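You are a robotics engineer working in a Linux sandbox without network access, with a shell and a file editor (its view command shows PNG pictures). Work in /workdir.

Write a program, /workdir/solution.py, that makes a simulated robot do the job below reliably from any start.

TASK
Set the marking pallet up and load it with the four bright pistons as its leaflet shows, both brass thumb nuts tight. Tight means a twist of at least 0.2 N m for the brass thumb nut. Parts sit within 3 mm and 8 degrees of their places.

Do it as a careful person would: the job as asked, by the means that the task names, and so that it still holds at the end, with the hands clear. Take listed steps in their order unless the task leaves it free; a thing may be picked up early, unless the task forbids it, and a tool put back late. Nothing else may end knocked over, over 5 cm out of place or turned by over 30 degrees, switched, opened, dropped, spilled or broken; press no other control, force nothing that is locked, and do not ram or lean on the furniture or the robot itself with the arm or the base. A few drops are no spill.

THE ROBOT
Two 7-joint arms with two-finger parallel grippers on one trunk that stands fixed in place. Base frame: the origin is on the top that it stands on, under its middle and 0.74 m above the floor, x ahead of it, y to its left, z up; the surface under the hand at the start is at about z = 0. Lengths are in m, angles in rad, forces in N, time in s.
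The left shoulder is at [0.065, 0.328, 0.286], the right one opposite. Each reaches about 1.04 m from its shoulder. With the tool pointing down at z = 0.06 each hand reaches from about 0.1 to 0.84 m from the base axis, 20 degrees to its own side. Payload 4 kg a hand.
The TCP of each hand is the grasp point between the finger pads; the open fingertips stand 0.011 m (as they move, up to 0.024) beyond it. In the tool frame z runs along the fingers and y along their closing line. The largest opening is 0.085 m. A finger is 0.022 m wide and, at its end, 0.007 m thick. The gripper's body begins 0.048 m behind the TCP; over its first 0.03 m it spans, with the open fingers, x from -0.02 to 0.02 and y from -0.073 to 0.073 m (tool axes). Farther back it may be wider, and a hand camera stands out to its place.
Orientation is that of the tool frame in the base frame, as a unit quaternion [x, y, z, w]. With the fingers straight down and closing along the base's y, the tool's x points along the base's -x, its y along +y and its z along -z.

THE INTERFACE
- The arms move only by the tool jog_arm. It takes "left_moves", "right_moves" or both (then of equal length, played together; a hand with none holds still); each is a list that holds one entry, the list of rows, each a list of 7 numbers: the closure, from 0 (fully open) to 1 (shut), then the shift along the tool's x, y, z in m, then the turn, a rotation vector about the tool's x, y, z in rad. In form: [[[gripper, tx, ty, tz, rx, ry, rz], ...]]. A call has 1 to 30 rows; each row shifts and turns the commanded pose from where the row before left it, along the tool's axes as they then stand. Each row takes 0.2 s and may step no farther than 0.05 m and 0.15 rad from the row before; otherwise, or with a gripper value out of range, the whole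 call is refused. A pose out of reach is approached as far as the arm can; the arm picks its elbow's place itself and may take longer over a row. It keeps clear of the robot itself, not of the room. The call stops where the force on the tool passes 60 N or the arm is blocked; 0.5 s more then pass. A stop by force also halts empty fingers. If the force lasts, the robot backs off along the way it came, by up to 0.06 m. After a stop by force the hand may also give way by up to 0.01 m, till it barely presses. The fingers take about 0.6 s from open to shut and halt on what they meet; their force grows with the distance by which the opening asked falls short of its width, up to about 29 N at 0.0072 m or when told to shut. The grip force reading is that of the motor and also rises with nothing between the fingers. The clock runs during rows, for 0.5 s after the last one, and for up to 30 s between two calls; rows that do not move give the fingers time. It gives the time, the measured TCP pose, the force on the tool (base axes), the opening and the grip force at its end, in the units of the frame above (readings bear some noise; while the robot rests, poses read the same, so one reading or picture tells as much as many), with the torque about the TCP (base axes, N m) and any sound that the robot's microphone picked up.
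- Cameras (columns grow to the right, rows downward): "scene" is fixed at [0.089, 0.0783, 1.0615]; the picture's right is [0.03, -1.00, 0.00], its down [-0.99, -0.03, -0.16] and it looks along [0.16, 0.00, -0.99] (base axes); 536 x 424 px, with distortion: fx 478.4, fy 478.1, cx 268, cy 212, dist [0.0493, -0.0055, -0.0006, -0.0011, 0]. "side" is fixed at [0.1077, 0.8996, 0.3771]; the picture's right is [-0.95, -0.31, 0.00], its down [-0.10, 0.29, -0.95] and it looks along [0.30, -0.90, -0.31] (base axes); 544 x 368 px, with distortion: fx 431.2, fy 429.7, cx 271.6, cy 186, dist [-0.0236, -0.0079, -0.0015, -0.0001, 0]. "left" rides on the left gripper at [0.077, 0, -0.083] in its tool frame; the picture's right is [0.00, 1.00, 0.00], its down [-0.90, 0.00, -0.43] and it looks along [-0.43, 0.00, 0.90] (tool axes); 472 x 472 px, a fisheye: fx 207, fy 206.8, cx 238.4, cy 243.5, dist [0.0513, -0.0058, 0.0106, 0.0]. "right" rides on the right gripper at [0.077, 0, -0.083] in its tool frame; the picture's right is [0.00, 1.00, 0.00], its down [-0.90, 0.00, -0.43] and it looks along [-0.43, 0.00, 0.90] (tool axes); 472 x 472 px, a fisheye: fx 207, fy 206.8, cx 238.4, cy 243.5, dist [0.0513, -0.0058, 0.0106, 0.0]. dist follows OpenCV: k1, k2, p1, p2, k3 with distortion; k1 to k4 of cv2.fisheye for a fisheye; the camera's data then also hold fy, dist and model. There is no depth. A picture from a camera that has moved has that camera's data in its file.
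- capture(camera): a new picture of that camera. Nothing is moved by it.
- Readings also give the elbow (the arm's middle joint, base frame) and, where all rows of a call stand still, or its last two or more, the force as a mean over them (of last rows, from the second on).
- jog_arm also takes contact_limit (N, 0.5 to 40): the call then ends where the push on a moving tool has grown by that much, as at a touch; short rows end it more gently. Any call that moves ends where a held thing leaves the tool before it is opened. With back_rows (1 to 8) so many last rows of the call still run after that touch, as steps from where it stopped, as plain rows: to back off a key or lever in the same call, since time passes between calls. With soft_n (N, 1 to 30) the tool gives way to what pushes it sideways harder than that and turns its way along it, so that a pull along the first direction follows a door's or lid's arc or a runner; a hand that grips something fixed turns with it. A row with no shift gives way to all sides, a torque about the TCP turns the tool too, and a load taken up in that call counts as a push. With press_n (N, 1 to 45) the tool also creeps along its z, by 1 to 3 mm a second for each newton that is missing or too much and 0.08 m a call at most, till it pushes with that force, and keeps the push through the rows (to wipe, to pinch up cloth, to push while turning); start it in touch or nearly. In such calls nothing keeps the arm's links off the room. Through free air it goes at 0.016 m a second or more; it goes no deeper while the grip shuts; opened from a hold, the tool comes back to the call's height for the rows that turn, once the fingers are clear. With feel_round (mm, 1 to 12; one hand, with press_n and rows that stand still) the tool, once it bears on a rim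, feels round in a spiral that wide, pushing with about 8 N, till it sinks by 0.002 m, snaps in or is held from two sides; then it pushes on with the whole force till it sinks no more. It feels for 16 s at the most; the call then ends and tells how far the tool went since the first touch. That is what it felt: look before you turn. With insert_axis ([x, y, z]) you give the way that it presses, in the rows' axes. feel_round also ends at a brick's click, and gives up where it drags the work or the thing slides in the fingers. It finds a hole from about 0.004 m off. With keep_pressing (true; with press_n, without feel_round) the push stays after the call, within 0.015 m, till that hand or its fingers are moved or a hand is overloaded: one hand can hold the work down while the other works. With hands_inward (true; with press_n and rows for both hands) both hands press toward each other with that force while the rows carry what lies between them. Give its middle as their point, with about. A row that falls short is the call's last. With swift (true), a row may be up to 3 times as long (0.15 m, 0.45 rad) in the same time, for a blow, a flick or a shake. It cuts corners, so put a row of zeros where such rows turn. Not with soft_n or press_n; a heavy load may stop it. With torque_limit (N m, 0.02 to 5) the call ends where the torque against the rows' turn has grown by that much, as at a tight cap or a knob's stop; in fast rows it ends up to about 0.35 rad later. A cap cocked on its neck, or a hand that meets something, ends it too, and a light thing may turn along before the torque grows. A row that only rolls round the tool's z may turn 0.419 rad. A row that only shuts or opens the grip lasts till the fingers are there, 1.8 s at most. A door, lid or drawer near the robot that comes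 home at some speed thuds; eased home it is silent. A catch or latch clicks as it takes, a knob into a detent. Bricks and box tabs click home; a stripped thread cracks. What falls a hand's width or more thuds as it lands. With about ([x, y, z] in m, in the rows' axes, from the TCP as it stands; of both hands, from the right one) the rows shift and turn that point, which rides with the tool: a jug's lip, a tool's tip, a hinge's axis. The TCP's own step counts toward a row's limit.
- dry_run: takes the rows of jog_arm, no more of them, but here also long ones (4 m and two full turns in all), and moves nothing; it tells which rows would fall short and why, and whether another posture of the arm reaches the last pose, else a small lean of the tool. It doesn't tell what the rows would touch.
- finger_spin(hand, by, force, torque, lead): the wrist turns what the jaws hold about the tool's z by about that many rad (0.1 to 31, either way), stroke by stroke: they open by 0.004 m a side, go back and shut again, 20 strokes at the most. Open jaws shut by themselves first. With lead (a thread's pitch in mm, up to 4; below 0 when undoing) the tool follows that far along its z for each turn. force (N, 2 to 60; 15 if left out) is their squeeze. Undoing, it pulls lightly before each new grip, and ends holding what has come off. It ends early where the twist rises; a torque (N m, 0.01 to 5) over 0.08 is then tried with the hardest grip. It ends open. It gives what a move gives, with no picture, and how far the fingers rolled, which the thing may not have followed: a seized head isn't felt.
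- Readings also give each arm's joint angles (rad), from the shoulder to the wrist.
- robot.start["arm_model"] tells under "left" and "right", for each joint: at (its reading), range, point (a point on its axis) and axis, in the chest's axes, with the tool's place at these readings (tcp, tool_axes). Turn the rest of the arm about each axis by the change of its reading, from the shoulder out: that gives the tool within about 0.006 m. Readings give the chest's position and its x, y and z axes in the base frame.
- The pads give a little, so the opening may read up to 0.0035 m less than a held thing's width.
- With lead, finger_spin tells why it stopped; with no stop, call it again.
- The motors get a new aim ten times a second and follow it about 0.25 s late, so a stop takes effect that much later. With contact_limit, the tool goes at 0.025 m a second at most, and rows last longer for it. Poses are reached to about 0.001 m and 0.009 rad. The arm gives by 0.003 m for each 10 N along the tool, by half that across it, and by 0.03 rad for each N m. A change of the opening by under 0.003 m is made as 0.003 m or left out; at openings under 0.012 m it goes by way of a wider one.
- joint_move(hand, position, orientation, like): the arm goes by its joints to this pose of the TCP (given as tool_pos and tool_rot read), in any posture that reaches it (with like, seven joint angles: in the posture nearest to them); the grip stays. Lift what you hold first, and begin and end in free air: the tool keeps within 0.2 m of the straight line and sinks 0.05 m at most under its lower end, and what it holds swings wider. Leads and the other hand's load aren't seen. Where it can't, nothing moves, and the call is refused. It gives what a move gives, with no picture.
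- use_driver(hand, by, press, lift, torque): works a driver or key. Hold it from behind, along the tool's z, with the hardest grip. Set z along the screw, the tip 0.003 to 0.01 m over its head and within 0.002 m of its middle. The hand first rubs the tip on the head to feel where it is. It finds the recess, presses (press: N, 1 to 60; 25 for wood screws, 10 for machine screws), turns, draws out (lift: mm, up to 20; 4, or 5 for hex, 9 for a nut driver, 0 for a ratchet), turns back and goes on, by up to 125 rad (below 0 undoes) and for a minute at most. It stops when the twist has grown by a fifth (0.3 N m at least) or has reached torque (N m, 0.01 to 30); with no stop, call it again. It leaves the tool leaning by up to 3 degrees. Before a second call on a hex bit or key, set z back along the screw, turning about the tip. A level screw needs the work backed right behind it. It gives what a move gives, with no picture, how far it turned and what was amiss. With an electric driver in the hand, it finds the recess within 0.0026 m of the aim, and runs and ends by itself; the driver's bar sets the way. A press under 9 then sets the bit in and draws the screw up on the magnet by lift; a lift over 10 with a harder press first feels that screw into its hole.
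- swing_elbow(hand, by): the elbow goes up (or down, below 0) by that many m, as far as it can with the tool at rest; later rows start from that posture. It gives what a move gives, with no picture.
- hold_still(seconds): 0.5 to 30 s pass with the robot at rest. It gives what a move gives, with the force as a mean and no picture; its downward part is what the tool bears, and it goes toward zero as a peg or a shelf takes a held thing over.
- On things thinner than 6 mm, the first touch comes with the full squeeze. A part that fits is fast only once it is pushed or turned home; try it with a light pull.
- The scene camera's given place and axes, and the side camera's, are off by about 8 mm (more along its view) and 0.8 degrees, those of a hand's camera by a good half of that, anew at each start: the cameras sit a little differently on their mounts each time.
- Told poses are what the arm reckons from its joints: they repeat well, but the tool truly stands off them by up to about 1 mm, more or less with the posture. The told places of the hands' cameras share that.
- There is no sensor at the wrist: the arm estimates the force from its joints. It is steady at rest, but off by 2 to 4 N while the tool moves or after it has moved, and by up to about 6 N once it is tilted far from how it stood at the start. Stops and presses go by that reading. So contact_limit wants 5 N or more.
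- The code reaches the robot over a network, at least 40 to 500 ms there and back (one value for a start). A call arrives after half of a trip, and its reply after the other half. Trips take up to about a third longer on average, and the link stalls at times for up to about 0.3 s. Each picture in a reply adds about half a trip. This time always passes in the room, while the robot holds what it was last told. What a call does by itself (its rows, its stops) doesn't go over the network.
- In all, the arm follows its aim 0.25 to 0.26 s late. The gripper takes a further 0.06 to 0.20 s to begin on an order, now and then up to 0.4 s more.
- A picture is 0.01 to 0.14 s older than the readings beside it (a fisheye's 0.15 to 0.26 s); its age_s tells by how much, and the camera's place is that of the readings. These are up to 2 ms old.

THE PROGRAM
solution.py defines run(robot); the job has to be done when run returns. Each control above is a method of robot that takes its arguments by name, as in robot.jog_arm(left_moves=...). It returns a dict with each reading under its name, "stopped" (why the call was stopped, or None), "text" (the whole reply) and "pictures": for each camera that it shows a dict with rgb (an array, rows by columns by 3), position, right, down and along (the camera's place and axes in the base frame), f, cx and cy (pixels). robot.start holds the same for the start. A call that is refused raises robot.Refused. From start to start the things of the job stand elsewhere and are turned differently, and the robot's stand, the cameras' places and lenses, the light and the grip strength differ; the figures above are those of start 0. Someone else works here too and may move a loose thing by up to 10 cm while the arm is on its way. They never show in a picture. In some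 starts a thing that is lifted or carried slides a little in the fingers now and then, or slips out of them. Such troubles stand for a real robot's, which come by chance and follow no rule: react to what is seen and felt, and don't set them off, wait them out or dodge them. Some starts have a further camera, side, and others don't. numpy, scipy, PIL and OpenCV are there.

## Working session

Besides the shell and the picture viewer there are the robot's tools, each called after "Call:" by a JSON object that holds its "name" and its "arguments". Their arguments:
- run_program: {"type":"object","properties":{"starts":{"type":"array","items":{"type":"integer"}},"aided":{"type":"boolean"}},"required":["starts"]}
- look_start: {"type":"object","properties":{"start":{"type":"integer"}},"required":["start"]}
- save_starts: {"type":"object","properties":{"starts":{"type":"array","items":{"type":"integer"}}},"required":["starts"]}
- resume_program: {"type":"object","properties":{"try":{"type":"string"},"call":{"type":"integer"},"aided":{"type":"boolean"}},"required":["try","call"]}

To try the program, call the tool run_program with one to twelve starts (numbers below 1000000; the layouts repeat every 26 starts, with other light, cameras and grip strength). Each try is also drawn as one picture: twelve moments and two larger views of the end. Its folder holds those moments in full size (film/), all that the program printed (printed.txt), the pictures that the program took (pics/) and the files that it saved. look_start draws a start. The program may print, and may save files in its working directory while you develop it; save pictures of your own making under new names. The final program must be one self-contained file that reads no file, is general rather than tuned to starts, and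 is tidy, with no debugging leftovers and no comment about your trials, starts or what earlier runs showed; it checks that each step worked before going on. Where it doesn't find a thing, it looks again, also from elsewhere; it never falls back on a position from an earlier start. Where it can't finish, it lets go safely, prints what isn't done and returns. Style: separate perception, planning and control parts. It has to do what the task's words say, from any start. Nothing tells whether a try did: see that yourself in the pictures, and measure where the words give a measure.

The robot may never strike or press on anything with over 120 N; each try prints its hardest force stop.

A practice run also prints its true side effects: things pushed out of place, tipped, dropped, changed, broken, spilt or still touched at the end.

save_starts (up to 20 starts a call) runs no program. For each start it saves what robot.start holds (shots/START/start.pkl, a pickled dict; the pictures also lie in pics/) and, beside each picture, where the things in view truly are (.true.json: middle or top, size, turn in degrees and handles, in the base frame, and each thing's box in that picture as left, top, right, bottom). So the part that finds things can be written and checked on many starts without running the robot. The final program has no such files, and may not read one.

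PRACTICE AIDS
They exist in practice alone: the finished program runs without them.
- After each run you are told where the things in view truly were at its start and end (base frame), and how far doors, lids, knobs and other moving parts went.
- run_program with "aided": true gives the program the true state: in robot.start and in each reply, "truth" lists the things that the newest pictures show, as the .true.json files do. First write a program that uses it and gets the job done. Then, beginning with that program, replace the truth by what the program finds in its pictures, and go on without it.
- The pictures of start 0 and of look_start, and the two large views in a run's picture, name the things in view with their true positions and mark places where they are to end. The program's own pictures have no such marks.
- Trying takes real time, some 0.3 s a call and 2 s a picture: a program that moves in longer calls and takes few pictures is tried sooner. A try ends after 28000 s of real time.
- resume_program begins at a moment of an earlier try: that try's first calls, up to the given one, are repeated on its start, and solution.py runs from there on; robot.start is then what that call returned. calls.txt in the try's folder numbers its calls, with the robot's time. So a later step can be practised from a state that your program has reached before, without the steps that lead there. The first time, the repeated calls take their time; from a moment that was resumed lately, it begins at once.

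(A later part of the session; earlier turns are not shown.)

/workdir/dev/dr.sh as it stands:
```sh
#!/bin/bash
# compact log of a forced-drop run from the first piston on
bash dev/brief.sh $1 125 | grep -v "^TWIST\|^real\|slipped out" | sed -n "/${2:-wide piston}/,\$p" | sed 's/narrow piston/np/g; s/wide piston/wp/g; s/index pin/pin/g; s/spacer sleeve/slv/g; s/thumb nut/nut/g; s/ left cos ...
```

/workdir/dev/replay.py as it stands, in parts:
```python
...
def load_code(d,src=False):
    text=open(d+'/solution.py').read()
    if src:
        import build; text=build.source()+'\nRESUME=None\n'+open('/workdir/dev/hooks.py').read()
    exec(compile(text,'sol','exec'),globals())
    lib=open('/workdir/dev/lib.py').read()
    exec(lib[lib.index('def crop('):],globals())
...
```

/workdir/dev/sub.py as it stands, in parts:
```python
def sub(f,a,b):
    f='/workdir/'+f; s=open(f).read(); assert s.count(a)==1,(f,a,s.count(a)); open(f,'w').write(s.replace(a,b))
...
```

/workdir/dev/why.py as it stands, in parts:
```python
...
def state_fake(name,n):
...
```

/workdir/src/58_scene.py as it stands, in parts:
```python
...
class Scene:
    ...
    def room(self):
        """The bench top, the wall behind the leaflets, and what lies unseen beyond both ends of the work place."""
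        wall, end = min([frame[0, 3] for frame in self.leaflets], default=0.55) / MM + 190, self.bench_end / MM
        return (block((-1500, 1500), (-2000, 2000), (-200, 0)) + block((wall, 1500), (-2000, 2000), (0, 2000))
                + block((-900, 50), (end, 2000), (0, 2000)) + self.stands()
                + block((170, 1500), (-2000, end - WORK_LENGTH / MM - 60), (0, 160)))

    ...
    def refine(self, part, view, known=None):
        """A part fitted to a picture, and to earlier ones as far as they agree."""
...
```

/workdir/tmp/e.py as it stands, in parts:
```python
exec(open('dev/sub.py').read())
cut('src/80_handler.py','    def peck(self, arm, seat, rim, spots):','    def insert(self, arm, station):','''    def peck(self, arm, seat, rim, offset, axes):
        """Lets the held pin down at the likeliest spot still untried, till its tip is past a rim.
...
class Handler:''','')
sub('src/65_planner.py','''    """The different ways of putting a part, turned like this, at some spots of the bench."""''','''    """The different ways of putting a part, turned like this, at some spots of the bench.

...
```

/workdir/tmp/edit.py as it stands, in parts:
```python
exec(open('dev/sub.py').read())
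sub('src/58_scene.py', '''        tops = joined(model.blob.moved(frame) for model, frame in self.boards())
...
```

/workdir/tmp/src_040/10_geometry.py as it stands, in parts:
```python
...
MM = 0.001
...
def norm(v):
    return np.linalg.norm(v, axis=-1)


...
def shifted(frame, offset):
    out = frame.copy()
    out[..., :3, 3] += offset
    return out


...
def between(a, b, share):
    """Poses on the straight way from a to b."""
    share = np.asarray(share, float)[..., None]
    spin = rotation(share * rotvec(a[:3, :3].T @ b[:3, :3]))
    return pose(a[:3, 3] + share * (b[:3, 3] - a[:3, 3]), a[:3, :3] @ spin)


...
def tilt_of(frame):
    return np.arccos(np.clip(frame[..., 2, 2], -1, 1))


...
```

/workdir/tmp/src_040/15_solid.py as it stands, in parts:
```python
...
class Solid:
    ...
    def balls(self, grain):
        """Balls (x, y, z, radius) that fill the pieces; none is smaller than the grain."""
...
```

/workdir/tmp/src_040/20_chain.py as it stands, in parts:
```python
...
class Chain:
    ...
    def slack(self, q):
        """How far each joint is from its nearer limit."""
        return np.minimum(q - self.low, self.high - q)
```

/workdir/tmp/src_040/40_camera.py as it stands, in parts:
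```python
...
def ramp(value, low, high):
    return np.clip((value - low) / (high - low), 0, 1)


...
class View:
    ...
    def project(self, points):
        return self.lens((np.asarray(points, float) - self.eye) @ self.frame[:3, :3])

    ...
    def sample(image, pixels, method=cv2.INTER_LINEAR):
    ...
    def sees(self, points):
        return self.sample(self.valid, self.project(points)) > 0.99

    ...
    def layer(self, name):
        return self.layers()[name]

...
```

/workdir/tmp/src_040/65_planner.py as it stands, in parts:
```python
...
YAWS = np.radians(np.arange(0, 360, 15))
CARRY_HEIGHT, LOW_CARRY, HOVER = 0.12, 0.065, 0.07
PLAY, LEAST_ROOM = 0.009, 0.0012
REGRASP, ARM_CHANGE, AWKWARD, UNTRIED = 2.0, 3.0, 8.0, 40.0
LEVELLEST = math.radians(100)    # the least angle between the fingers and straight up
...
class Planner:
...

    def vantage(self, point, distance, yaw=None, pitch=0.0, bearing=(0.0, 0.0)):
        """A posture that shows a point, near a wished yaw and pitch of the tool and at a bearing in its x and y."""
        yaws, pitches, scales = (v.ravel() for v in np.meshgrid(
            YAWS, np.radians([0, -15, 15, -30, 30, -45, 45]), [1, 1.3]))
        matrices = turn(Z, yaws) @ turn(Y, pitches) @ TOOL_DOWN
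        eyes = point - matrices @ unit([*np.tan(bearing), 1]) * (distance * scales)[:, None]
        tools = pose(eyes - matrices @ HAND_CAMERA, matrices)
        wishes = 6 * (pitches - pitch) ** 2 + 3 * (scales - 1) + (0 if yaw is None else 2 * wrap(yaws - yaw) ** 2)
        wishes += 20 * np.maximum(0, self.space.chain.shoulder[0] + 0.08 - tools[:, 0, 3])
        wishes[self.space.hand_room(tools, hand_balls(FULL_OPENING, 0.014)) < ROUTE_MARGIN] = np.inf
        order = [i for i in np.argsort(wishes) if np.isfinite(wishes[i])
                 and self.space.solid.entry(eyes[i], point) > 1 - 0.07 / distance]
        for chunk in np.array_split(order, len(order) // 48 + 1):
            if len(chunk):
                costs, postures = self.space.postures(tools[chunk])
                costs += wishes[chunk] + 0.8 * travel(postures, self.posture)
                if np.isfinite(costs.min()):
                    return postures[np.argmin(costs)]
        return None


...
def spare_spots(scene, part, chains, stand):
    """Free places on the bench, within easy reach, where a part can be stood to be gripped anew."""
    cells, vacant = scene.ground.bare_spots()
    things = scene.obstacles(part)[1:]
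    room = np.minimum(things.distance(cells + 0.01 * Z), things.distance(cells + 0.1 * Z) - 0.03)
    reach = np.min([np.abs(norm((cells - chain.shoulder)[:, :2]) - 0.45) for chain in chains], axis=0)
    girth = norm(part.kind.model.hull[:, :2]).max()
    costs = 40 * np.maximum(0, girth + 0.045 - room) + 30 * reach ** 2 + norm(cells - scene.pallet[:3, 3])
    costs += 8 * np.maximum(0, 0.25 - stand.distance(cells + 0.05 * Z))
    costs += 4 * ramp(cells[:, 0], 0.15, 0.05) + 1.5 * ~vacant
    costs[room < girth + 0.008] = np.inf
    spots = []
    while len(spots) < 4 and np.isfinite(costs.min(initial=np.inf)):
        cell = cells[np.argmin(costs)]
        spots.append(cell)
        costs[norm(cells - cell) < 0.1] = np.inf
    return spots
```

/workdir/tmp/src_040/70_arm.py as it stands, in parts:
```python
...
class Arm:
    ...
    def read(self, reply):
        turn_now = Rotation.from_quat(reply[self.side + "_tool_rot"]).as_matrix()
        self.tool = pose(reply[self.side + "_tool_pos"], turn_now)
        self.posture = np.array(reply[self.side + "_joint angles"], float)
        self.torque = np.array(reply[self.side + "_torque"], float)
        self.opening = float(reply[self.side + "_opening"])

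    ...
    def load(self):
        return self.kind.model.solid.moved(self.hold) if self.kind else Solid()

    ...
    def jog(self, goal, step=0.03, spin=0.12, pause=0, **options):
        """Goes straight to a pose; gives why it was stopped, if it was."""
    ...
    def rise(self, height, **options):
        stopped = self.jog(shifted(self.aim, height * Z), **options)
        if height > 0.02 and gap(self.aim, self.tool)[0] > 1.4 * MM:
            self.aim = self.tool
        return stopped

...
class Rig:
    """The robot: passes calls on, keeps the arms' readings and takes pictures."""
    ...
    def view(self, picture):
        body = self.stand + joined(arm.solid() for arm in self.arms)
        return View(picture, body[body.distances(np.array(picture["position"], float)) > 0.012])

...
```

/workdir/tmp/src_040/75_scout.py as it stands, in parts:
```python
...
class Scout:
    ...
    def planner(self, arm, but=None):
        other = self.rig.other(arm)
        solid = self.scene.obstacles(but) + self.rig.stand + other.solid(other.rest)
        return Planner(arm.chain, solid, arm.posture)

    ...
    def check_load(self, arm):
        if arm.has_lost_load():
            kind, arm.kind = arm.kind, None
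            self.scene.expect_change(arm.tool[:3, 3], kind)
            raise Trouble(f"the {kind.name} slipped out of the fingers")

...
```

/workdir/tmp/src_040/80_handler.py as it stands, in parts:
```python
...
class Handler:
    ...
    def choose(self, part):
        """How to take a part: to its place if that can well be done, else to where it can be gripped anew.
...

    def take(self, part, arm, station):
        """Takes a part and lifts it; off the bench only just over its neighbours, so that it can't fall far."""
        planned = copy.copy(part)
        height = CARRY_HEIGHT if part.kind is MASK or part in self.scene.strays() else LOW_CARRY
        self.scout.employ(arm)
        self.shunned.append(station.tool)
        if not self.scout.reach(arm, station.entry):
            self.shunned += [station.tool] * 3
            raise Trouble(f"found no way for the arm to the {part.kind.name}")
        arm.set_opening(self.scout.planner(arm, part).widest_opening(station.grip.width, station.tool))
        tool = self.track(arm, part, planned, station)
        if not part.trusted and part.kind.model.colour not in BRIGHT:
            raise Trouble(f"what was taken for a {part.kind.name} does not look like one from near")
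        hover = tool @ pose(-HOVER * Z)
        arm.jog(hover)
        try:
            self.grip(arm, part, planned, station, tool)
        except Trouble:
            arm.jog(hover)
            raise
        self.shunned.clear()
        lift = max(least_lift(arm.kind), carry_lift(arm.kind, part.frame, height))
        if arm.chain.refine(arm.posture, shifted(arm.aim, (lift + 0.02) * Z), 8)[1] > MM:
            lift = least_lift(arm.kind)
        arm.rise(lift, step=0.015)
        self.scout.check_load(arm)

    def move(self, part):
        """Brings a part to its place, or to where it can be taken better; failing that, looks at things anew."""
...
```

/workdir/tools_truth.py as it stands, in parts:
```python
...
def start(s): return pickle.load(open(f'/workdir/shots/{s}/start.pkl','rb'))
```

```bash
cd /workdir && f=runs/041_start189/printed.txt; n=$(grep -n "PICK red spigot (258" $f | head -1 | cut -d: -f1); sed -n "$n,$((n+42))p" $f | cut -c1-190; echo ======; f=runs/041_start194/printed.txt; n=$(grep -n "PICK index pin (360" $f | head -1 | cut -d: -f1); sed -n "$n,$((n+60))p" $f | cut -c1-190
```

```text
== PICK red spigot (258.5 313.4 46.6) yaw 44.6 tilt 118.1 sc 0.82 gr 0.99 L left cost 23.4 pitch 90 grip 5 STAGE60 19.6s
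  #461 l joint  [310.1 242.6 112.4] e F[ 1.4  0.5 -0.7] op 38.3 t 1124 
  #462 l jog_a  [309.9 242.6 112.2] e[ 0.3 -0.1 -0.3] F[ 0.8 -0.4 -0.5] op 43.6 t 1126 
  #463 capture
     focus red spigot (258.3 313.5 46.3) yaw 46.9 tilt 118.5 sc 0.94 gr 1.00 L d [-0.4  0.1  0.1] r [ 1.  -0.1  0.6]
  #464 l jog_a  [308.3 243.4 113.3] e[-0.5  0.2  0.1] F[ 0.5 -1.  -1.2] op 43.6 t 1129 
  #465 l jog_a {'contact_limit': 9} [273.2 284.2  68.3] e[-0.1  0.5 -0.1] F[-0.1 -2.1  0.7] op 43.6 t 1133 
  #466 capture
     focus red spigot (258.3 313.5 46.3) yaw 46.5 tilt 118.4 sc 0.85 gr 0.69 L d [0. 0. 0.] r [-0.2  0.1 -0.1]
  #467 l jog_a  [273.4 284.1  68.5] e[0.1 0.4 0.1] F[ 0.4 -1.9  0.7] op 15.8 t 1134 
  #468 l jog_a  [272.9 284.  113.6] e[-0.4  0.3 -0.2] F[-0.3 -3.2 -0.3] op 15.8 t 1136 
== PUT (533.9 423.9 19.4) yaw 135.0 tilt 60.0 cost 13.3
  #469 l joint  [310.5 240.  109.2] e F[-1.6  0.8 -1.3] op 15.8 t 1141 
  #470 l joint  [506.6 448.2 153.9] e F[-0.8 -1.5 -4.3] op 15.8 t 1145 
  #471 l jog_a  [506.8 448.4 154.3] e[-0.1 -0.3 -0.1] F[-0.8 -0.9 -3.6] op 15.8 t 1146 
  #472 capture
     held sup 0.84 n 150 shift [-0.8  1.   0.7] rot [ 1.7  1.2 -0.4]
     pallet sup 0.79 n 506 d [0.7 0.5 0.4] r [-0.1 -0.2  0.1]
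  #473 l jog_a  [508.7 450.3 154.1] e[-0.1 -0.5 -0.3] F[ 0.4 -1.4 -4.5] op 15.8 t 1148 
  #474 l jog_a {'contact_limit': 12} [509.6 451.   41. ] e[ 0.8  0.2 -0.9] F[-0.9 -0.7 -3.5] op 15.8 t 1153 
  #475 capture
     held sup 0.85 n 165 shift [-0.2  0.5  0.9] rot [-0.4 -0.4  0.1]
     pallet sup 0.76 n 437 d [ 0.6 -0.3  0.4] r [ 0.  -0.2  0.1]
  #476 l jog_a {'contact_limit': 8} [509.7 451.3  34.8] e[0.9 0.5 5.9] F[-0.1  0.1 -1.4] op 15.8 t 1155 stopped in row 5: TOUCH
  #477 l jog_a  [509.7 451.2  34.8] e[0.9 0.4 0. ] F[-0.1 -1.  -1.7] op 27.1 t 1156 
  #478 l jog_a  [509.2 450.9  84.2] e[ 0.4  0.1 -0.6] F[ 0.3 -0.3 -3.1] op 27.1 t 1158 heard: thud, thud
  #479 capture
     seated red spigot (535.4 423.5 19.2) yaw 132.6 tilt 59.7 sc -0.29 gr 0.88 L vs release d [-0.2 -0.2 -0.5] r [ 0.   1.7 -1. ] vs goal 
     - red spigot (535.4 423.5 19.2) yaw 132.6 tilt 59.7 sc -0.29 gr 0.88 L
     focus red spigot (535.4 423.5 19.2) yaw 132.6 tilt 59.7 sc -0.29 gr 0.88 L d [0. 0. 0.] r [0. 0. 0.]
  #480 l jog_a  [509.7 451.1 154.2] e[ 0.9  0.3 -0.2] F[ 0.3  0.  -5. ] op 27.1 t 1160 
== STATE 480 red spigot
  #481 l joint  [535.2 500.4 137.4] e F[ 1.5 -1.  -1.8] op 27.1 t 1164 
  #482 l jog_a  [535.  500.3 137.2] e[0.1 0.  0.2] F[ 1.5 -1.1 -1.7] op 85.1 t 1165 
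  #483 capture
  #484 l joint  [504.4 334.2 187.1] e F[ 2.2 -3.6 -2.2] op 85.1 t 1168 
  #485 l jog_a  [504.6 334.5 187. ] e[0.2 0.1 0. ] F[ 2.  -3.7 -1.9] op 85.1 t 1169 
  #486 capture
  #487 l joint  [314.  299.8 186.6] e F[ 1.4 -0.5 -2. ] op 85.1 t 1172 
  #488 l jog_a  [314.4 299.9 186.6] e[ 0.  -0.  -0.4] F[ 1.4 -0.6 -2.1] op 85.1 t 1172 
  #489 capture
  #490 l joint  [545.6 340.  186.6] e F[-1.  -1.8 -1.6] op 85.1 t 1181 
  #491 l jog_a  [545.6 340.  186.9] e[-0.   0.1 -0.1] F[-1.1 -1.9 -1.6] op 85.1 t 1182 
======
== PICK index pin (360.5 478.8 35.8) yaw -174.6 tilt 180.0 sc 0.98 gr 0.91 S left cost 14.3 pitch 122 grip 0 STAGE90 50.1s
  #384 l joint  [386.7 407.7  81.8] e F[-0.4  0.4  1. ] op 85.3 t 1140 
  #385 l jog_a  [386.7 407.7  81.8] e[-0.1 -0.3  0.3] F[-0.5  0.4  1.1] op 22.9 t 1142 
  #386 capture
     focus index pin (360.5 479.0 35.8) yaw -179.5 tilt 180.0 sc 1.00 gr 0.89 S d [ 0.  -0.1  0. ] r [-0.  -0.  -0.1]
  #387 l jog_a  [386.7 407.7  81.8] e[-0.1 -0.4  0.3] F[-0.4  0.6  1. ] op 22.9 t 1145 
  #388 l jog_a {'contact_limit': 9} [365.7 464.1  44. ] e[-0.4  0.3 -0.4] F[-1.7 -0.8  1.3] op 22.9 t 1149 
  #389 capture
     - index pin (315.7 650.3 36.0) yaw 0.2 tilt 0.0 sc 0.65 gr 1.64 S
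     focus index pin (360.7 478.6 35.8) yaw -177.2 tilt 180.0 sc 0.83 gr 0.60 S d [0.2 0.4 0. ] r [-0.  -0.   0.2]
  #390 l jog_a  [365.9 464.   44. ] e[-0.2  0.2 -0.4] F[-1.6 -1.   1.1] op 13.9 t 1152 
  #391 l jog_a  [365.6 463.7  89.3] e[-0.5 -0.1 -0.1] F[-0.5 -0.7  2. ] op 13.9 t 1154 
== PUT (304.3 -85.7 12.8) yaw 155.4 tilt 90.0 cost 8.8
  #392 REFUSED joint_move it found no way there; nothing moved
  #393 l joint  [438.4 185.2  93. ] e F[-1.8  0.6  3.4] op 13.9 t 1160 
  #394 l joint  [299.  -91.2 142.1] e F[-1.6 -1.1  0.8] op 13.9 t 1166 
  #395 l jog_a  [299.1 -91.2 142.2] e[0.6 0.3 0.1] F[-1.9 -1.   0.7] op 13.9 t 1167 
  #396 capture
     held sup 0.70 n 58 shift [ 1.1 -0.3  1.5] rot [-0.   0.4 -0.1]
     pallet sup 0.75 n 576 d [-1.2  0.8  0.4] r [ 0.   0.1 -0. ]
  #397 l jog_a  [297.8 -91.3 142.2] e[-0.5 -0.1  0.1] F[-2.7 -0.7  2. ] op 13.9 t 1169 
  #398 l jog_a {'contact_limit': 12} [297.6 -91.8  36.5] e[-0.7 -0.6 -0.4] F[-2.7 -1.1  2.8] op 13.9 t 1174 
  #399 capture
     held sup 0.71 n 58 shift [-0.   0.  -0.8] rot [ 0.  -0.5  0. ]
     pallet sup 0.56 n 151 d [-3.5  0.9  0. ] r [ 0.  -0.  -0.2]
  #400 l jog_a {'contact_limit': 8} [297.8 -92.   26.6] e[-0.5 -0.8  3.2] F[-1.8  0.2  7.6] op 13.9 t 1177 
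  #401 l jog_a  [297.7 -92.   26.5] e[-0.6 -0.8  3.1] F[-1.6 -0.9  2.9] op 22.9 t 1178 
  #402 l jog_a  [297.8 -91.6  73.5] e[-0.5 -0.4  0.1] F[-0.2  0.4  4. ] op 22.9 t 1180 
  #403 capture
     seated index pin (303.8 -87.5 9.9) yaw 155.0 tilt 89.7 sc 0.55 gr 0.68 L vs release d [-0.8  0.  -0.3] r [-0.1 -0.3 -0. ] vs goal 
     focus index pin (302.9 -88.4 8.2) yaw 154.4 tilt 93.7 sc 0.84 gr 0.71 L d [-0.6 -1.5 -1.3] r [ 3.6 -1.9  0. ]
  #404 l jog_a  [297.6 -91.3 142.9] e[-0.7 -0.1  0.8] F[ 0.1 -1.  -0.1] op 22.9 t 1184 
== STATE 404 index pin
  #405 l joint  [ 370.3 -125.2  136.8] e F[0.  0.2 1.4] op 22.9 t 1190 
  #406 l jog_a  [ 370.2 -125.2  137.1] e[-0.   0.1  0.1] F[0.1 0.1 1.1] op 85.3 t 1192 
  #407 capture
  #408 l joint  [557.3 264.9 335.1] e F[-2.3 -1.1  1.5] op 85.3 t 1202 
  #409 l joint  [513.4 467.3 234.1] e F[-0.7 -0.8  1.4] op 85.3 t 1206 
  #410 l joint  [394.7 622.8  94.8] e F[-1.2 -0.1  0.4] op 85.3 t 1210 
  #411 l jog_a  [394.9 622.8  94.8] e[-0.1  0.3  0. ] F[-1.2  0.1  0.4] op 85.3 t 1211 
  #412 capture
     focus index pin (340.4 677.1 15.8) yaw -170.8 tilt 180.0 sc 1.06 gr 0.79 S d [-0.1 -0.2  0. ] r [0.  0.  0.2]
== PICK index pin (340.4 677.1 15.8) yaw -170.8 tilt 180.0 sc 1.06 gr 0.79 S left cost 14.4 pitch 122 grip 0 STAGE90 48.8s
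  #413 l joint  [364.7 684.2  87. ] e F[-1.9 -0.8  0.4] op 85.3 t 1249 
  #414 l joint  [309.2 746.   61.6] e F[-2.1 -1.3  1.5] op 85.3 t 1256 
  #415 l jog_a  [308.9 746.6  61.5] e[-0.2  0.2 -0.3] F[-2.5 -0.7  1.6] op 22.9 t 1257 
  #416 capture
     focus index pin (340.5 677.5 15.8) yaw -176.4 tilt 180.0 sc 1.02 gr 0.89 S d [ 0.1 -0.4  0. ] r [ 0.   0.  -0.6]
  #417 l jog_a  [308.9 746.6  61.5] e[-0.3 -0.2 -0.3] F[-2.4 -0.7  1.5] op 22.9 t 1260 
  #418 l jog_a {'contact_limit': 9} [334.  692.3  24.6] e[ 0.3 -0.4 -0.1] F[-2.1 -0.7 -2.2] op 22.9 t 1264 
  #419 capture
     focus index pin (340.4 678.7 15.8) yaw -169.4 tilt 180.0 sc 0.79 gr 0.60 S d [-0.1 -1.2  0. ] r [ 0.  0. -0.]
  #420 l jog_a {'contact_limit': 9} [333.7 693.9  24.5] e[ 0.2  0.  -0.2] F[-1.6 -0.6 -1.6] op 22.9 t 1266 
  #421 l jog_a  [333.7 693.7  24.2] e[ 0.2 -0.2 -0.5] F[-1.8 -0.9 -1.7] op 13.9 t 1267 
  #422 l jog_a  [333.7 694.4  89.4] e[ 0.2  0.5 -0.3] F[ 0.5 -1.1 -3.1] op 13.9 t 1268 
== PUT (274.3 715.7 12.8) yaw -111.4 tilt 90.0 cost 8.8
  #423 l joint  [268.3 721.2 143.6] e F[-0.7 -0.5  1. ] op 13.9 t 1280 
  #424 l jog_a  [268.4 721.2 143.6] e[ 0.2 -0.6  0.2] F[-0.6 -0.5  1. ] op 13.9 t 1281 
  #425 capture
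     held sup 0.71 n 59 shift [ 0.1 -0.5  0.3] rot [0.1 0.5 0.1]
     pallet sup 0.79 n 620 d [ 2.4 -0.   1.2] r [ 0.1 -0.2 -0. ]
```

```bash
cd /workdir && for s in 188 190 200 191 194; do echo "=== $s"; bash dev/dr.sh 041_start$s "PICK" | grep -v "^PICK.* t0.0 .* goal\|^PICK.* t[0-9]\.[0-9] .* goal" | cut -c1-110 | sed 's/ y-\?[0-9.]* t/ t/; s/ [0-9.]*s$//' | head -48; done | cut -c1-90; sed -n '/^def find_bench_end/,/^def /p' src/50_layout.py
```

```text
=== 188
DROP blue spigot (540 765 61) t8.2
PICK blue spigot (494 826 25) t158 s0.75 L c 24 pitch 155 grip 10 STAGE158
PICK blue spigot (511 821 24) t158 s0.86 L c 16 pitch 110 grip 10 STAGE60
DROP blue spigot (35 650 66) t5.0
PICK blue spigot (50 708 24) t179 s0.83 L c 25 pitch 135 grip 10 STAGE60
PICK blue spigot (-44 670 10) t12 s0.86 L c 1.5 pitch 8 grip 0 goal
PICK red spigot (80 630 11) t26 s0.86 L c 1.5 pitch 0 grip 0 goal
DROP red spigot (90 629 62) t23
PICK red spigot (6.6 763 11) t11 s0.90 L c 1.1 pitch 8 grip 0 goal
PICK red spigot (93 627 14) t18 s0.73 L c 2.4 pitch 22 grip 0 goal
the red spigot is not where it was seen
PICK red spigot (89 624 12) t29 s0.96 L c 4.4 pitch 22 grip 0 goal
DROP pin (392 457 77) t9.1
PICK pin (382 457 7.3) t88 s1.07 L c 10 pitch 72 grip 0 goal
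DROP pin (427 748 79) t6.0
PICK pin (94 667 6.8) t90 s0.88 S c 10 pitch 60 grip 0 STAGE0
the fingers met something on their way to the pin
PICK pin (473 699 6.8) t90 s0.74 S c 6.9 pitch 50 grip 0 goal
PICK pin (95 667 6.8) t90 s0.69 S c 12 pitch 60 grip 0 STAGE0
DROP wp (165 168 47) t5.2
DROP np (92 432 31) t3.6
DROP key (365 633 62) t3.2
PICK key (414 576 3.0) t90 s0.82 S c 20 pitch 60 grip 1 STAGE0
DROP slv (329 751 82) t3.4
DROP nut (364 681 50) t1.7
The pallet is set up and loaded; both nuts are tight.
=== 190
DROP blue spigot (328 548 69) t5.3
PICK blue spigot (329 540 32) t14 s0.94 L c 1.0 pitch 8 grip 0 goal
PICK blue spigot (223 707 13) t31 s0.75 L c 1.5 pitch 15 grip 0 goal
DROP blue spigot (228 693 70) t33
PICK blue spigot (264 733 25) t158 s0.79 L c 17 pitch 122 grip 11 STAGE60
PICK blue spigot (153 717 13) t16 s0.74 L c 1.9 pitch 15 grip 0 goal
PICK red spigot (81 559 11) t11 s0.91 L c 1.3 pitch 8 grip 0 goal
DROP red spigot (103 535 59) t12
PICK red spigot (361 724 11) t11 s0.88 L c 0.8 pitch 0 grip 0 goal
PICK red spigot (98 536 10) t11 s0.88 L c 1.7 pitch 8 grip 0 goal
DROP pin (169 605 60) t0.4
DROP pin (223 403 71) t3.7
DROP wp (194 354 61) t2.5
PICK wp (195 355 25) t90 s1.07 S c 6.5 pitch 50 grip 0 STAGE0
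DROP np (216 159 68) t4.4
DROP key (458 538 64) t0.8
PICK key (514 575 23) t90 s0.96 S c 26 pitch 90 grip 3 STAGE90
PICK key (482 190 5.8) t94 s0.88 L c 18 pitch 60 grip 1 STAGE0
DROP slv (427 638 95) t0.9
DROP nut (465 577 62) t4.4
The pallet is set up and loaded; both nuts are tight.
=== 200
DROP blue spigot (329 255 48) t6.1
PICK blue spigot (329 254 31) t10 s0.91 L c 0.6 pitch 0 grip 0 goal
PICK blue spigot (203 266 12) t28 s0.86 L right cost 3.8 pitch 30 grip 0 goal
DROP blue spigot (222 240 72) t26
PICK blue spigot (245 236 31) t13 s0.85 L right cost 0.7 pitch 0 grip 0 goal
PICK red spigot (109 133 11) t11 s0.97 L right cost 0.7 pitch 0 grip 0 goal
DROP red spigot (125 126 55) t15
PICK red spigot (127 132 11) t12 s0.84 L right cost 0.6 pitch 0 grip 0 goal
PICK red spigot (319 408 15) t21 s0.82 L c 1.3 pitch 0 grip 0 goal
DROP pin (487 100 53) t4.6
DROP pin (458 69 63) t7.3
PICK pin (475 63 6.8) t90 s0.98 S c 8.0 pitch 90 grip 0 STAGE90
PICK pin (489 147 6.8) t86 s0.89 L c 5.8 pitch 50 grip 0 goal
PICK pin (422 99 29) t51 s0.76 L c 2.4 pitch 30 grip 0 goal
the pin is in its place already
DROP wp (277 -102 57) t3.4
PICK wp (266 -149 25) t90 s1.04 S c 8.9 pitch 60 grip 0 STAGE0
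DROP np (149 -41 39) t5.9
DROP key (444 203 53) t5.1
PICK key (470 189 3.0) t90 s1.12 S c 13 pitch 50 grip 1 goal
DROP slv (439 361 91) t5.5
DROP nut (474 336 39) t8.6
PICK nut (475 331 23) t28 s0.87 L c 2.2 pitch 8 grip 0 goal
the nut is not where it was seen
The pallet is set up and loaded; both nuts are tight.
=== 191
DROP blue spigot (164 844 76) t3.1
PICK blue spigot (122 778 25) t158 s0.79 L c 17 pitch 122 grip 10 STAGE60
PICK blue spigot (155 842 11) t13 s0.82 L c 1.4 pitch 8 grip 0 goal
DROP blue spigot (164 799 50) t7.7
PICK blue spigot (174 795 11) t11 s0.90 L c 1.2 pitch 8 grip 0 goal
DROP red spigot (175 700 65) t4.6
PICK red spigot (136 699 11) t28 s0.93 L c 1.1 pitch 8 grip 0 goal
PICK red spigot (69 757 11) t11 s0.82 L c 0.9 pitch 0 grip 0 goal
DROP pin (442 901 83) t2.9
DROP pin (609 900 53) t7.2
PICK pin (613 908 6.9) t87 s0.78 L c 9.0 pitch 110 grip 0 STAGE87
PICK pin (432 438 8.8) t96 s0.86 L c 6.3 pitch 60 grip 0 goal
      4 found no pin
GIVE UP pin
DROP wp (77 499 60) t8.1
DROP np (270 366 47) t3.7
the np is not where it was seen
DROP key (424 714 49) t1.3
DROP slv (407 786 91) t0.4
DROP nut (471 855 35) t4.8
The pallet is set up and loaded; both nuts are tight.
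=== 194
DROP blue spigot (278 461 49) t4.5
PICK blue spigot (273 445 30) t12 s0.90 L c 2.5 pitch 8 grip 0 goal
DROP blue spigot (121 489 62) t6.8
PICK blue spigot (131 542 26) t121 s0.81 L c 23 pitch 90 grip 5 STAGE60
PICK blue spigot (563 661 12) t14 s0.74 L c 3.9 pitch 30 grip 0 goal
PICK red spigot (318 661 11) t29 s0.82 L c 2.3 pitch 0 grip 0 goal
DROP red spigot (316 633 68) t33
PICK red spigot (136 274 11) t11 s0.78 L c 4.1 pitch 30 grip 0 goal
DROP pin (91 616 64) t4.6
DROP pin (272 642 80) t5.9
PICK pin (274 556 26) t90 s0.96 S c 6.6 pitch 60 grip 0 goal
PICK pin (360 478 35) t180 s0.98 S c 14 pitch 122 grip 0 STAGE90
PICK pin (340 677 15) t180 s1.06 S c 14 pitch 122 grip 0 STAGE90
PICK pin (303 -88 7.4) t91 s0.95 L c 6.1 pitch 50 grip 0 goal
      4 found no pin
GIVE UP pin
DROP wp (219 33 41) t4.3
PICK wp (160 148 25) t90 s0.92 S c 10 pitch 40 grip 0 STAGE0
DROP np (250 174 50) t2.7
PICK np (237 141 21) t90 s0.91 S c 6.7 pitch 50 grip 0 STAGE0
DROP key (394 472 55) t3.9
DROP slv (382 574 72) t6.5
DROP nut (421 530 50) t6.9
The pallet is set up and loaded; both nuts are tight.
def find_bench_end(views, beyond):
    """The y of the bench's left end: the longest line past a given y where the wood gives out."""
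    wood, seen = plan_of(views, "wood", 0.0)
    step = (wood[:, :-4] - wood[:, 4:]) * (seen[:, :-4] & seen[:, 4:])
    score = ndimage.uniform_filter1d(step.sum(axis=0), 3) * (GRID_Y[2:-2] > beyond)
    return GRID_Y[2:-2][np.argmax(score)] if score.max() * CELL > 0.1 else None
```

```bash
cd /workdir && python3 - <<'E'
exec(open('dev/sub.py').read())
f='src/65_planner.py'
sub(f,'''    """Free places on the bench, within easy reach, where a part can be stood to be gripped anew."""''','''    """Free places on the bench, within easy reach and away from its edges, where a part can be gripped anew."""''')
sub(f,'''    costs += 4 * ramp(cells[:, 0], 0.15, 0.05) + 1.5 * ~vacant
    costs[room < girth + 0.008] = np.inf
''','''    inside = np.minimum(scene.bench_end - cells[:, 1], cells[:, 0] + 0.06)
    costs += 4 * ramp(inside, 0.21, BRINK) + 1.5 * ~vacant
    costs[(room < girth + 0.008) | (inside < BRINK)] = np.inf
''')
sub(f,'''CARRY_HEIGHT, LOW_CARRY, HOVER = 0.12, 0.065, 0.07
''','''CARRY_HEIGHT, LOW_CARRY, HOVER = 0.12, 0.065, 0.07
BRINK = 0.11                     # how far from the bench's edge a part that tumbles may still go over it
''')
E
cat > tmp/t7.py <<'E'
exec(open('/workdir/dev/why.py').read())
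import time,re
cases=[]
for run_ in sorted(glob.glob('/workdir/runs/041_*')):
    st=None
    for l in open(run_+'/printed.txt'):
        if l.startswith('== STATE'): st=int(l.split()[2])
        m=re.match(r'== PICK (.*?) \((\S+) (\S+) (\S+)\).* cost (\S+) .*(STAGE\d+)',l)
        if m and 'piston' not in m.group(1): cases.append((run_.split('/')[-1],st,m.group(1),np.array([float(m.group(i)) for i in (2,3,4)]),m.group(5),m.group(6)))
for name,st,kname,p0,cost,stage in cases[int(ARGV[0])::2]:
    later=[n for n in sorted(int(f.split('_')[-1][:-4]) for f in glob.glob('/workdir/runs/%s/state_*.pkl'%name)) if n>=st]
    sc,scout,h=state_fake(name,st)
    ps=[p for p in sc.parts if p.kind.name==kname and norm(p.frame[:3,3]*1e3-p0)<8]
    if not ps: print(name,st,kname,'not in state'); continue
    p=ps[0]; t=time.time(); r=h.choose(p)
    print(name[-3:],st,kname,p0,'end %.0f'%(sc.bench_end*1e3),'was',cost,stage,'now',r and '%.1f %s %.0f'%(r[1].cost,(r[1].target.frames[0][:2,3]*1e3).round(),np.degrees(tilt_of(r[1].target.frames[0]))),[tuple((s*1e3).round()[:2].astype(int).tolist()) for s in spare_spots(sc,p,[a.chain for a in scout.rig.arms],scout.rig.stand)],'%.0fs'%(time.time()-t),flush=True)
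E
(OMP_NUM_THREADS=1 python3 tmp/t7.py 0 > tmp/a.txt 2>&1 &  OMP_NUM_THREADS=1 python3 tmp/t7.py 1 > tmp/b.txt 2>&1; wait); cat tmp/a.txt tmp/b.txt
```

```text
188 84 blue spigot [494.3 826.5  25.1] end 850 was 24.7 STAGE158 now 25.7 [511. 130.] 158 [(510, 130), (80, -160), (80, 550), (60, 100)] 76s
041_start188 138 blue spigot not in state
188 400 index pin [ 95.1 667.5   6.8] end 850 was 12.6 STAGE0 now 12.6 [410.  60.] 0 [(490, 160), (410, 60), (280, 70), (390, -80)] 7s
041_start189 92 blue spigot not in state
189 460 red spigot [258.5 313.4  46.6] end 455 was 23.4 STAGE60 now 23.7 [ 560. -284.] 60 [(560, -290), (460, -340), (270, -260), (120, 150)] 24s
041_start190 526 key not in state
191 58 blue spigot [122.7 778.3  25.1] end 950 was 17.6 STAGE60 now 17.5 [133. 820.] 60 [(150, 150), (430, 600), (80, 670), (130, 820)] 32s
041_start194 77 blue spigot not in state
194 404 index pin [340.4 677.1  15.8] end 705 was 14.4 STAGE90 now 14.9 [446. -84.] 90 [(440, -90), (290, 90), (430, -220), (530, -40)] 44s
188 104 blue spigot [511.  821.4  24.6] end 850 was 16.3 STAGE60 now 16.6 [508. 128.] 60 [(510, 130), (80, -160), (60, 100)] 35s
188 364 index pin [ 94.1 667.7   6.8] end 850 was 10.5 STAGE0 now 10.6 [163. 420.] 0 [(490, 160), (410, 60), (390, 550), (280, 70)] 10s
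041_start188 597 key not in state
041_start189 298 blue spigot not in state
041_start190 77 blue spigot not in state
190 554 key [482.9 190.3   5.8] end 755 was 18.2 STAGE0 now 18.5 [490. 310.] 0 [(480, 210), (280, 130), (540, 70), (490, 310)] 9s
191 415 index pin [613.8 908.    6.9] end 950 was 9.0 STAGE87 now 8.8 [404. 606.] 87 [(410, 600), (160, 740), (430, 430), (560, 270)] 38s
194 330 index pin [360.5 478.8  35.8] end 705 was 14.3 STAGE90 now 14.5 [304. -86.] 90 [(310, -80), (440, -90), (290, 90), (530, -40)] 42s
200 277 index pin [475.   63.4   6.8] end 455 was 8.0 STAGE90 now 8.5 [490. 148.] 90 [(500, -340), (490, 140), (580, -270), (340, -110)] 39s
```

```bash
cd /workdir && grep -n "def shifted" -A6 src/10_geometry.py && sed -n '/def refine/,/^$/p;/def slack/,/^$/p' src/20_chain.py && sed -n 1,22p src/50_layout.py && cat > tmp/t8.py <<'E'
exec(open('/workdir/dev/replay.py').read())
load_code('/workdir/runs/041_start188',True)
import pickle
for s in (0,6,9,13):
    st=pickle.load(open('/workdir/shots/%d/start.pkl'%s,'rb'))
    class R: start=st
    rig=Rig(R); v=rig.view(st['pictures']['scene'])
    xs=np.arange(-0.25,0.05,0.01)
    for y in (0.15,0.5,-0.15):
        pts=np.stack([xs,0*xs+y,0*xs],-1); w=v.sample(v.layer('wood'),v.project(pts))*v.sees(pts)
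        print(s,y,''.join('#' if a>.5 else '.' if b else ' ' for a,b in zip(w,v.sees(pts))))
E
python3 tmp/t8.py
```

```text
64:def shifted(frame, offset):
65-    out = frame.copy()
66-    out[..., :3, 3] += offset
67-    return out
68-
69-
70-def turned(frame, matrix, about):
    def refine(self, q, goal, rounds=5):
        """The least change of posture that brings the tool to its goal, and what is left over."""
        for i in range(rounds + 1):
            links = self.links(q)
            tool = links[-1] @ self.home
            spin = 0.5 * np.cross(tool[..., :3, :3], goal[..., :3, :3], axis=-2).sum(axis=-1)
            miss = np.concatenate([goal[..., :3, 3] - tool[..., :3, 3], 0.3 * spin], axis=-1)
            if i == rounds:
                return q, norm(miss)
            columns = []
            for link, axis, point in zip(links, self.axes, self.points):
                axis = link[..., :3, :3] @ axis
                lever = tool[..., :3, 3] - link[..., :3, :3] @ point - link[..., :3, 3]
                columns.append(np.concatenate([np.cross(axis, lever), 0.3 * axis], axis=-1))
            jacobian = np.stack(columns, axis=-1)
            back = np.swapaxes(jacobian, -1, -2)
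            step = back @ np.linalg.solve(jacobian @ back + 2e-5 * np.eye(6), miss[..., None])
            q = q + np.clip(step[..., 0], -0.3, 0.3)

    def slack(self, q):
        """How far each joint is from its nearer limit."""
        return np.minimum(q - self.low, self.high - q)
# ======================================================================================
# Perception: the bench, the pallet, the kit board and the leaflets
# ======================================================================================

CELL = 0.005
GRID_X, GRID_Y = np.arange(-0.25, 0.95, CELL), np.arange(-0.9, 1.3, CELL)


def plan_of(views, layer, height):
    """A colour layer as seen from above at one height, and how well each cell was seen."""
    cells = np.stack(np.broadcast_arrays(GRID_X[:, None], GRID_Y, height), axis=-1)
    total, weight = np.zeros((2,) + cells.shape[:2], np.float32)
    for view in views:
        pixels = view.project(cells)
        drop = unit(view.eye - cells)[..., 2]
        share = view.sample(view.unblocked(), pixels) * ramp(drop, 0.1, 0.6) * view.trust
        share *= (2 * MM / np.maximum(view.pixel_size(cells), MM)) ** 2
        total += share * view.sample(view.layer(layer), pixels)
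        weight += share
    return total / (weight + 1e-6), weight > 0.03


0 0.15        ............###########
0 0.5        .......................
0 -0.15         ...........###########
6 0.15 .........#####################
6 0.5 .........###################.#
6 -0.15 ........######################
9 0.15 ...................###########
9 0.5 ...................###########
9 -0.15  ...................##....####
13 0.15                 ...........###
13 0.5 ############################..
13 -0.15                               
```

```bash
cd /workdir && python3 - <<'E'
exec(open('dev/sub.py').read())
f='src/65_planner.py'
sub(f,'''CARRY_HEIGHT, LOW_CARRY, HOVER = 0.12, 0.065, 0.07
''','''CARRY_HEIGHT, LOW_CARRY, SKIM, HOVER = 0.12, 0.065, 0.034, 0.07
''')
sub(f,'''    def vantage(self, point''','''    def farthest(self, tool, shift, body):
        """The last pose along a shift up to which the arm can go straight."""
        chain, way = self.space.chain, between(tool, shifted(tool, shift), np.linspace(0, 1, 13))
        postures, misses = chain.refine(np.tile(self.posture, (len(way), 1)), way, 8)
        free = (misses < MM) & (chain.slack(postures).min(axis=-1) > 0.04)
        free &= self.space.room(postures, body) > LEAST_ROOM
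        return way[np.cumprod(free[1:]).sum()]

    def vantage(self, point''')
f='src/80_handler.py'
sub(f,'''        arm.rise(lift, step=0.015)
        self.scout.check_load(arm)

''','''        self.lift(arm, lift, part.middle)

''')
sub(f,'''    def take(self, part, arm, station):''','''    def lift(self, arm, height, point):
        """Lifts a part from a point; at the bench's end it is first drawn inward, just clear of the kit board."""
        inward = BRINK - (self.scene.bench_end - point[1])
        if inward > 0.02 and height > SKIM:
            arm.rise(SKIM, step=0.015)
            self.scout.check_load(arm)
            arm.jog(self.scout.planner(arm).farthest(arm.aim, -inward * Y, arm.balls()), step=0.012)
            height -= SKIM
        arm.rise(height, step=0.015)
        self.scout.check_load(arm)

    def take(self, part, arm, station):''')
E
sed -n '/^def between/,/^$/p' src/10_geometry.py; cat dev/cover.py | head -60
```

```text
def between(a, b, share):
    """Poses on the straight way from a to b."""
    share = np.asarray(share, float)[..., None]
    spin = rotation(share * rotvec(a[:3, :3].T @ b[:3, :3]))
    return pose(a[:3, 3] + share * (b[:3, 3] - a[:3, 3]), a[:3, :3] @ spin)

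"""python3 dev/cover.py kindindex tilt n seed [wall]: plans the recovery of fallen parts in random places"""
import sys; ARGS=sys.argv[1:]; sys.argv=sys.argv[:1]
exec(open('/workdir/dev/plan.py').read())
def setup(s,k):
    sc,scout,h=fake(s)
    for kk in STEPS[:STEPS.index(k)]:
        for g in kk.goals:
            L=sc.loose(kk)
            if L: sc.parts.remove(L[0])
            sc.parts.append(Part(kk,sc.pallet@g,STEADY,1,goal=g))
    scout.arm=min(scout.rig.arms,key=lambda a:-a.chain.shoulder[1]*sc.middle()[1])
    return sc,scout,h
def throw(sc,scout,p,tilt,rng,wall):
    k=p.kind; home=p.middle*[1,1,0]; obs=sc.obstacles(p)[1:]+scout.rig.stand
    while 1:
        R=turn(Z,rng.uniform(0,6.3))@turn(X,np.radians(tilt))@turn(Z,rng.uniform(0,6.3) if k.is_round or k in SPIGOTS else 0)
        c=home+unit(sc.pallet[:3,3]*[1,1,0]-home)*rng.uniform(0,.08)+rng.normal(0,.05,3)*[1,1,0]
        if c[0]<0 or c[1]>sc.bench_end-.02: continue
        for lev in (0,PALLET_TOP,KIT_TOP):
            F=pose(c+(lev-(k.model.hull@R[2]).min())*Z,R); pts=lambda F:apply(F,np.vstack([k.model.hull,k.model.creases[0][::4]]))
            if obs.distance(pts(F)+.0005*Z).min()>0 and (lev==0 or obs.distance(apply(F,k.model.solid.centre[0])*[1,1,0]+(lev-.002)*Z)<0): break
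        else: continue
        if wall:
            way=unit(np.cross(R[:,2],Z))*rng.choice([-1,1]) if tilt%180 else turn(Z,rng.uniform(0,6.3))@X
            for i in range(80):
                if obs.distance(pts(shifted(F,way*.002))+.0005*Z).min()<=0: break
                F=shifted(F,way*.002)
            else: continue
            if lev and obs.distance(F[:3,3]*[1,1,0]+(lev-.002)*Z)>0: continue
        p.frame=F; return lev
def recover(sc,scout,h,p):
    k=p.kind; out=[]
    for _ in range(5):
        t=time.time()
        try: arm,st,T=h.choose(p)
        except TypeError as e:
            S=[s for s in (scout.planner(a,p).squeezing(p,[]) for a in scout.rig.arms) if s]
            if not S or any(o.startswith('SQ') for o in out): return out+['FAIL(%.0fs)'%(time.time()-t)]
            s=min(S,key=lambda s:s.cost); y=s.tool[:3,1]; ax=unit(p.frame[:3,2]*[1,1,0]); ang=np.arctan2(np.cross(ax,y)[2],ax@y); ang=wrap(ang-np.pi/2,np.pi)
            if abs(ang)>1.1: ang=wrap(ang,np.pi/2)
            out.append('SQ%.1f/%.0f(%.0fs)'%(s.cost,np.degrees(ang),time.time()-t)); p.frame=turned(p.frame,turn(Z,ang),p.middle)
            obs=sc.obstacles(p)[1:]
            for i in range(20):
                d=lambda F:obs.distance(apply(F,k.model.hull)+.0005*Z).min()
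                if d(p.frame)>0: break
                p.frame=max((shifted(p.frame,sg*.001*s.tool[:3,0]*[1,1,0]) for sg in (-1,1)),key=d)
            continue
        scout.arm=arm; d=scout.planner(arm,p).placing(k,st.grip,st.hold,T); arm.posture=d.entry; p.frame=d.tool@d.hold
        tl=round(np.degrees(tilt_of(p.frame)))
        out.append('%s%.1f/g%d/p%.0f/l%.0f>%s/l%.0f(%.0fs)'%(arm.side[0],st.cost,k.grips.index(st.grip),180-np.degrees(tilt_of(st.hold)),180-np.degrees(tilt_of(st.tool)),'GOAL' if d.target.goal is not None else tl,180-np.degrees(tilt_of(d.tool)),time.time()-t))
        if d.target.goal is not None: return out
        if tl==TIPPING:
            R=swing(p.frame[:3,2],unit(unit(p.frame[:3,2]*[1,1,0])*.23+Z))@p.frame[:3,:3]; p.frame=pose(p.frame[:3,3]*[1,1,0]-(k.model.hull@R[2]).min()*Z,R)
    return out+['LOOP']
if __name__=='__main__' and ARGS:
    k=STEPS[int(ARGS[0])]; tilt=float(ARGS[1]); wall=len(ARGS)>4
    for i in range(int(ARGS[2])):
        rng=np.random.default_rng(int(ARGS[3])*100+i); s=int(rng.integers(26)); sc,scout,h=setup(s,k); p=sc.loose(k)[rng.integers(len(sc.loose(k)))]
        lev=throw(sc,scout,p,tilt,rng,wall); txt='%d L%d %s t%.0f (%.0f %.0f) lev%.0f'%(int(ARGS[3])*100+i,s,k.name,tilt,*p.frame[:2,3]*1e3,lev*1e3)
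        print(txt,*recover(sc,scout,h,p),flush=True)
```

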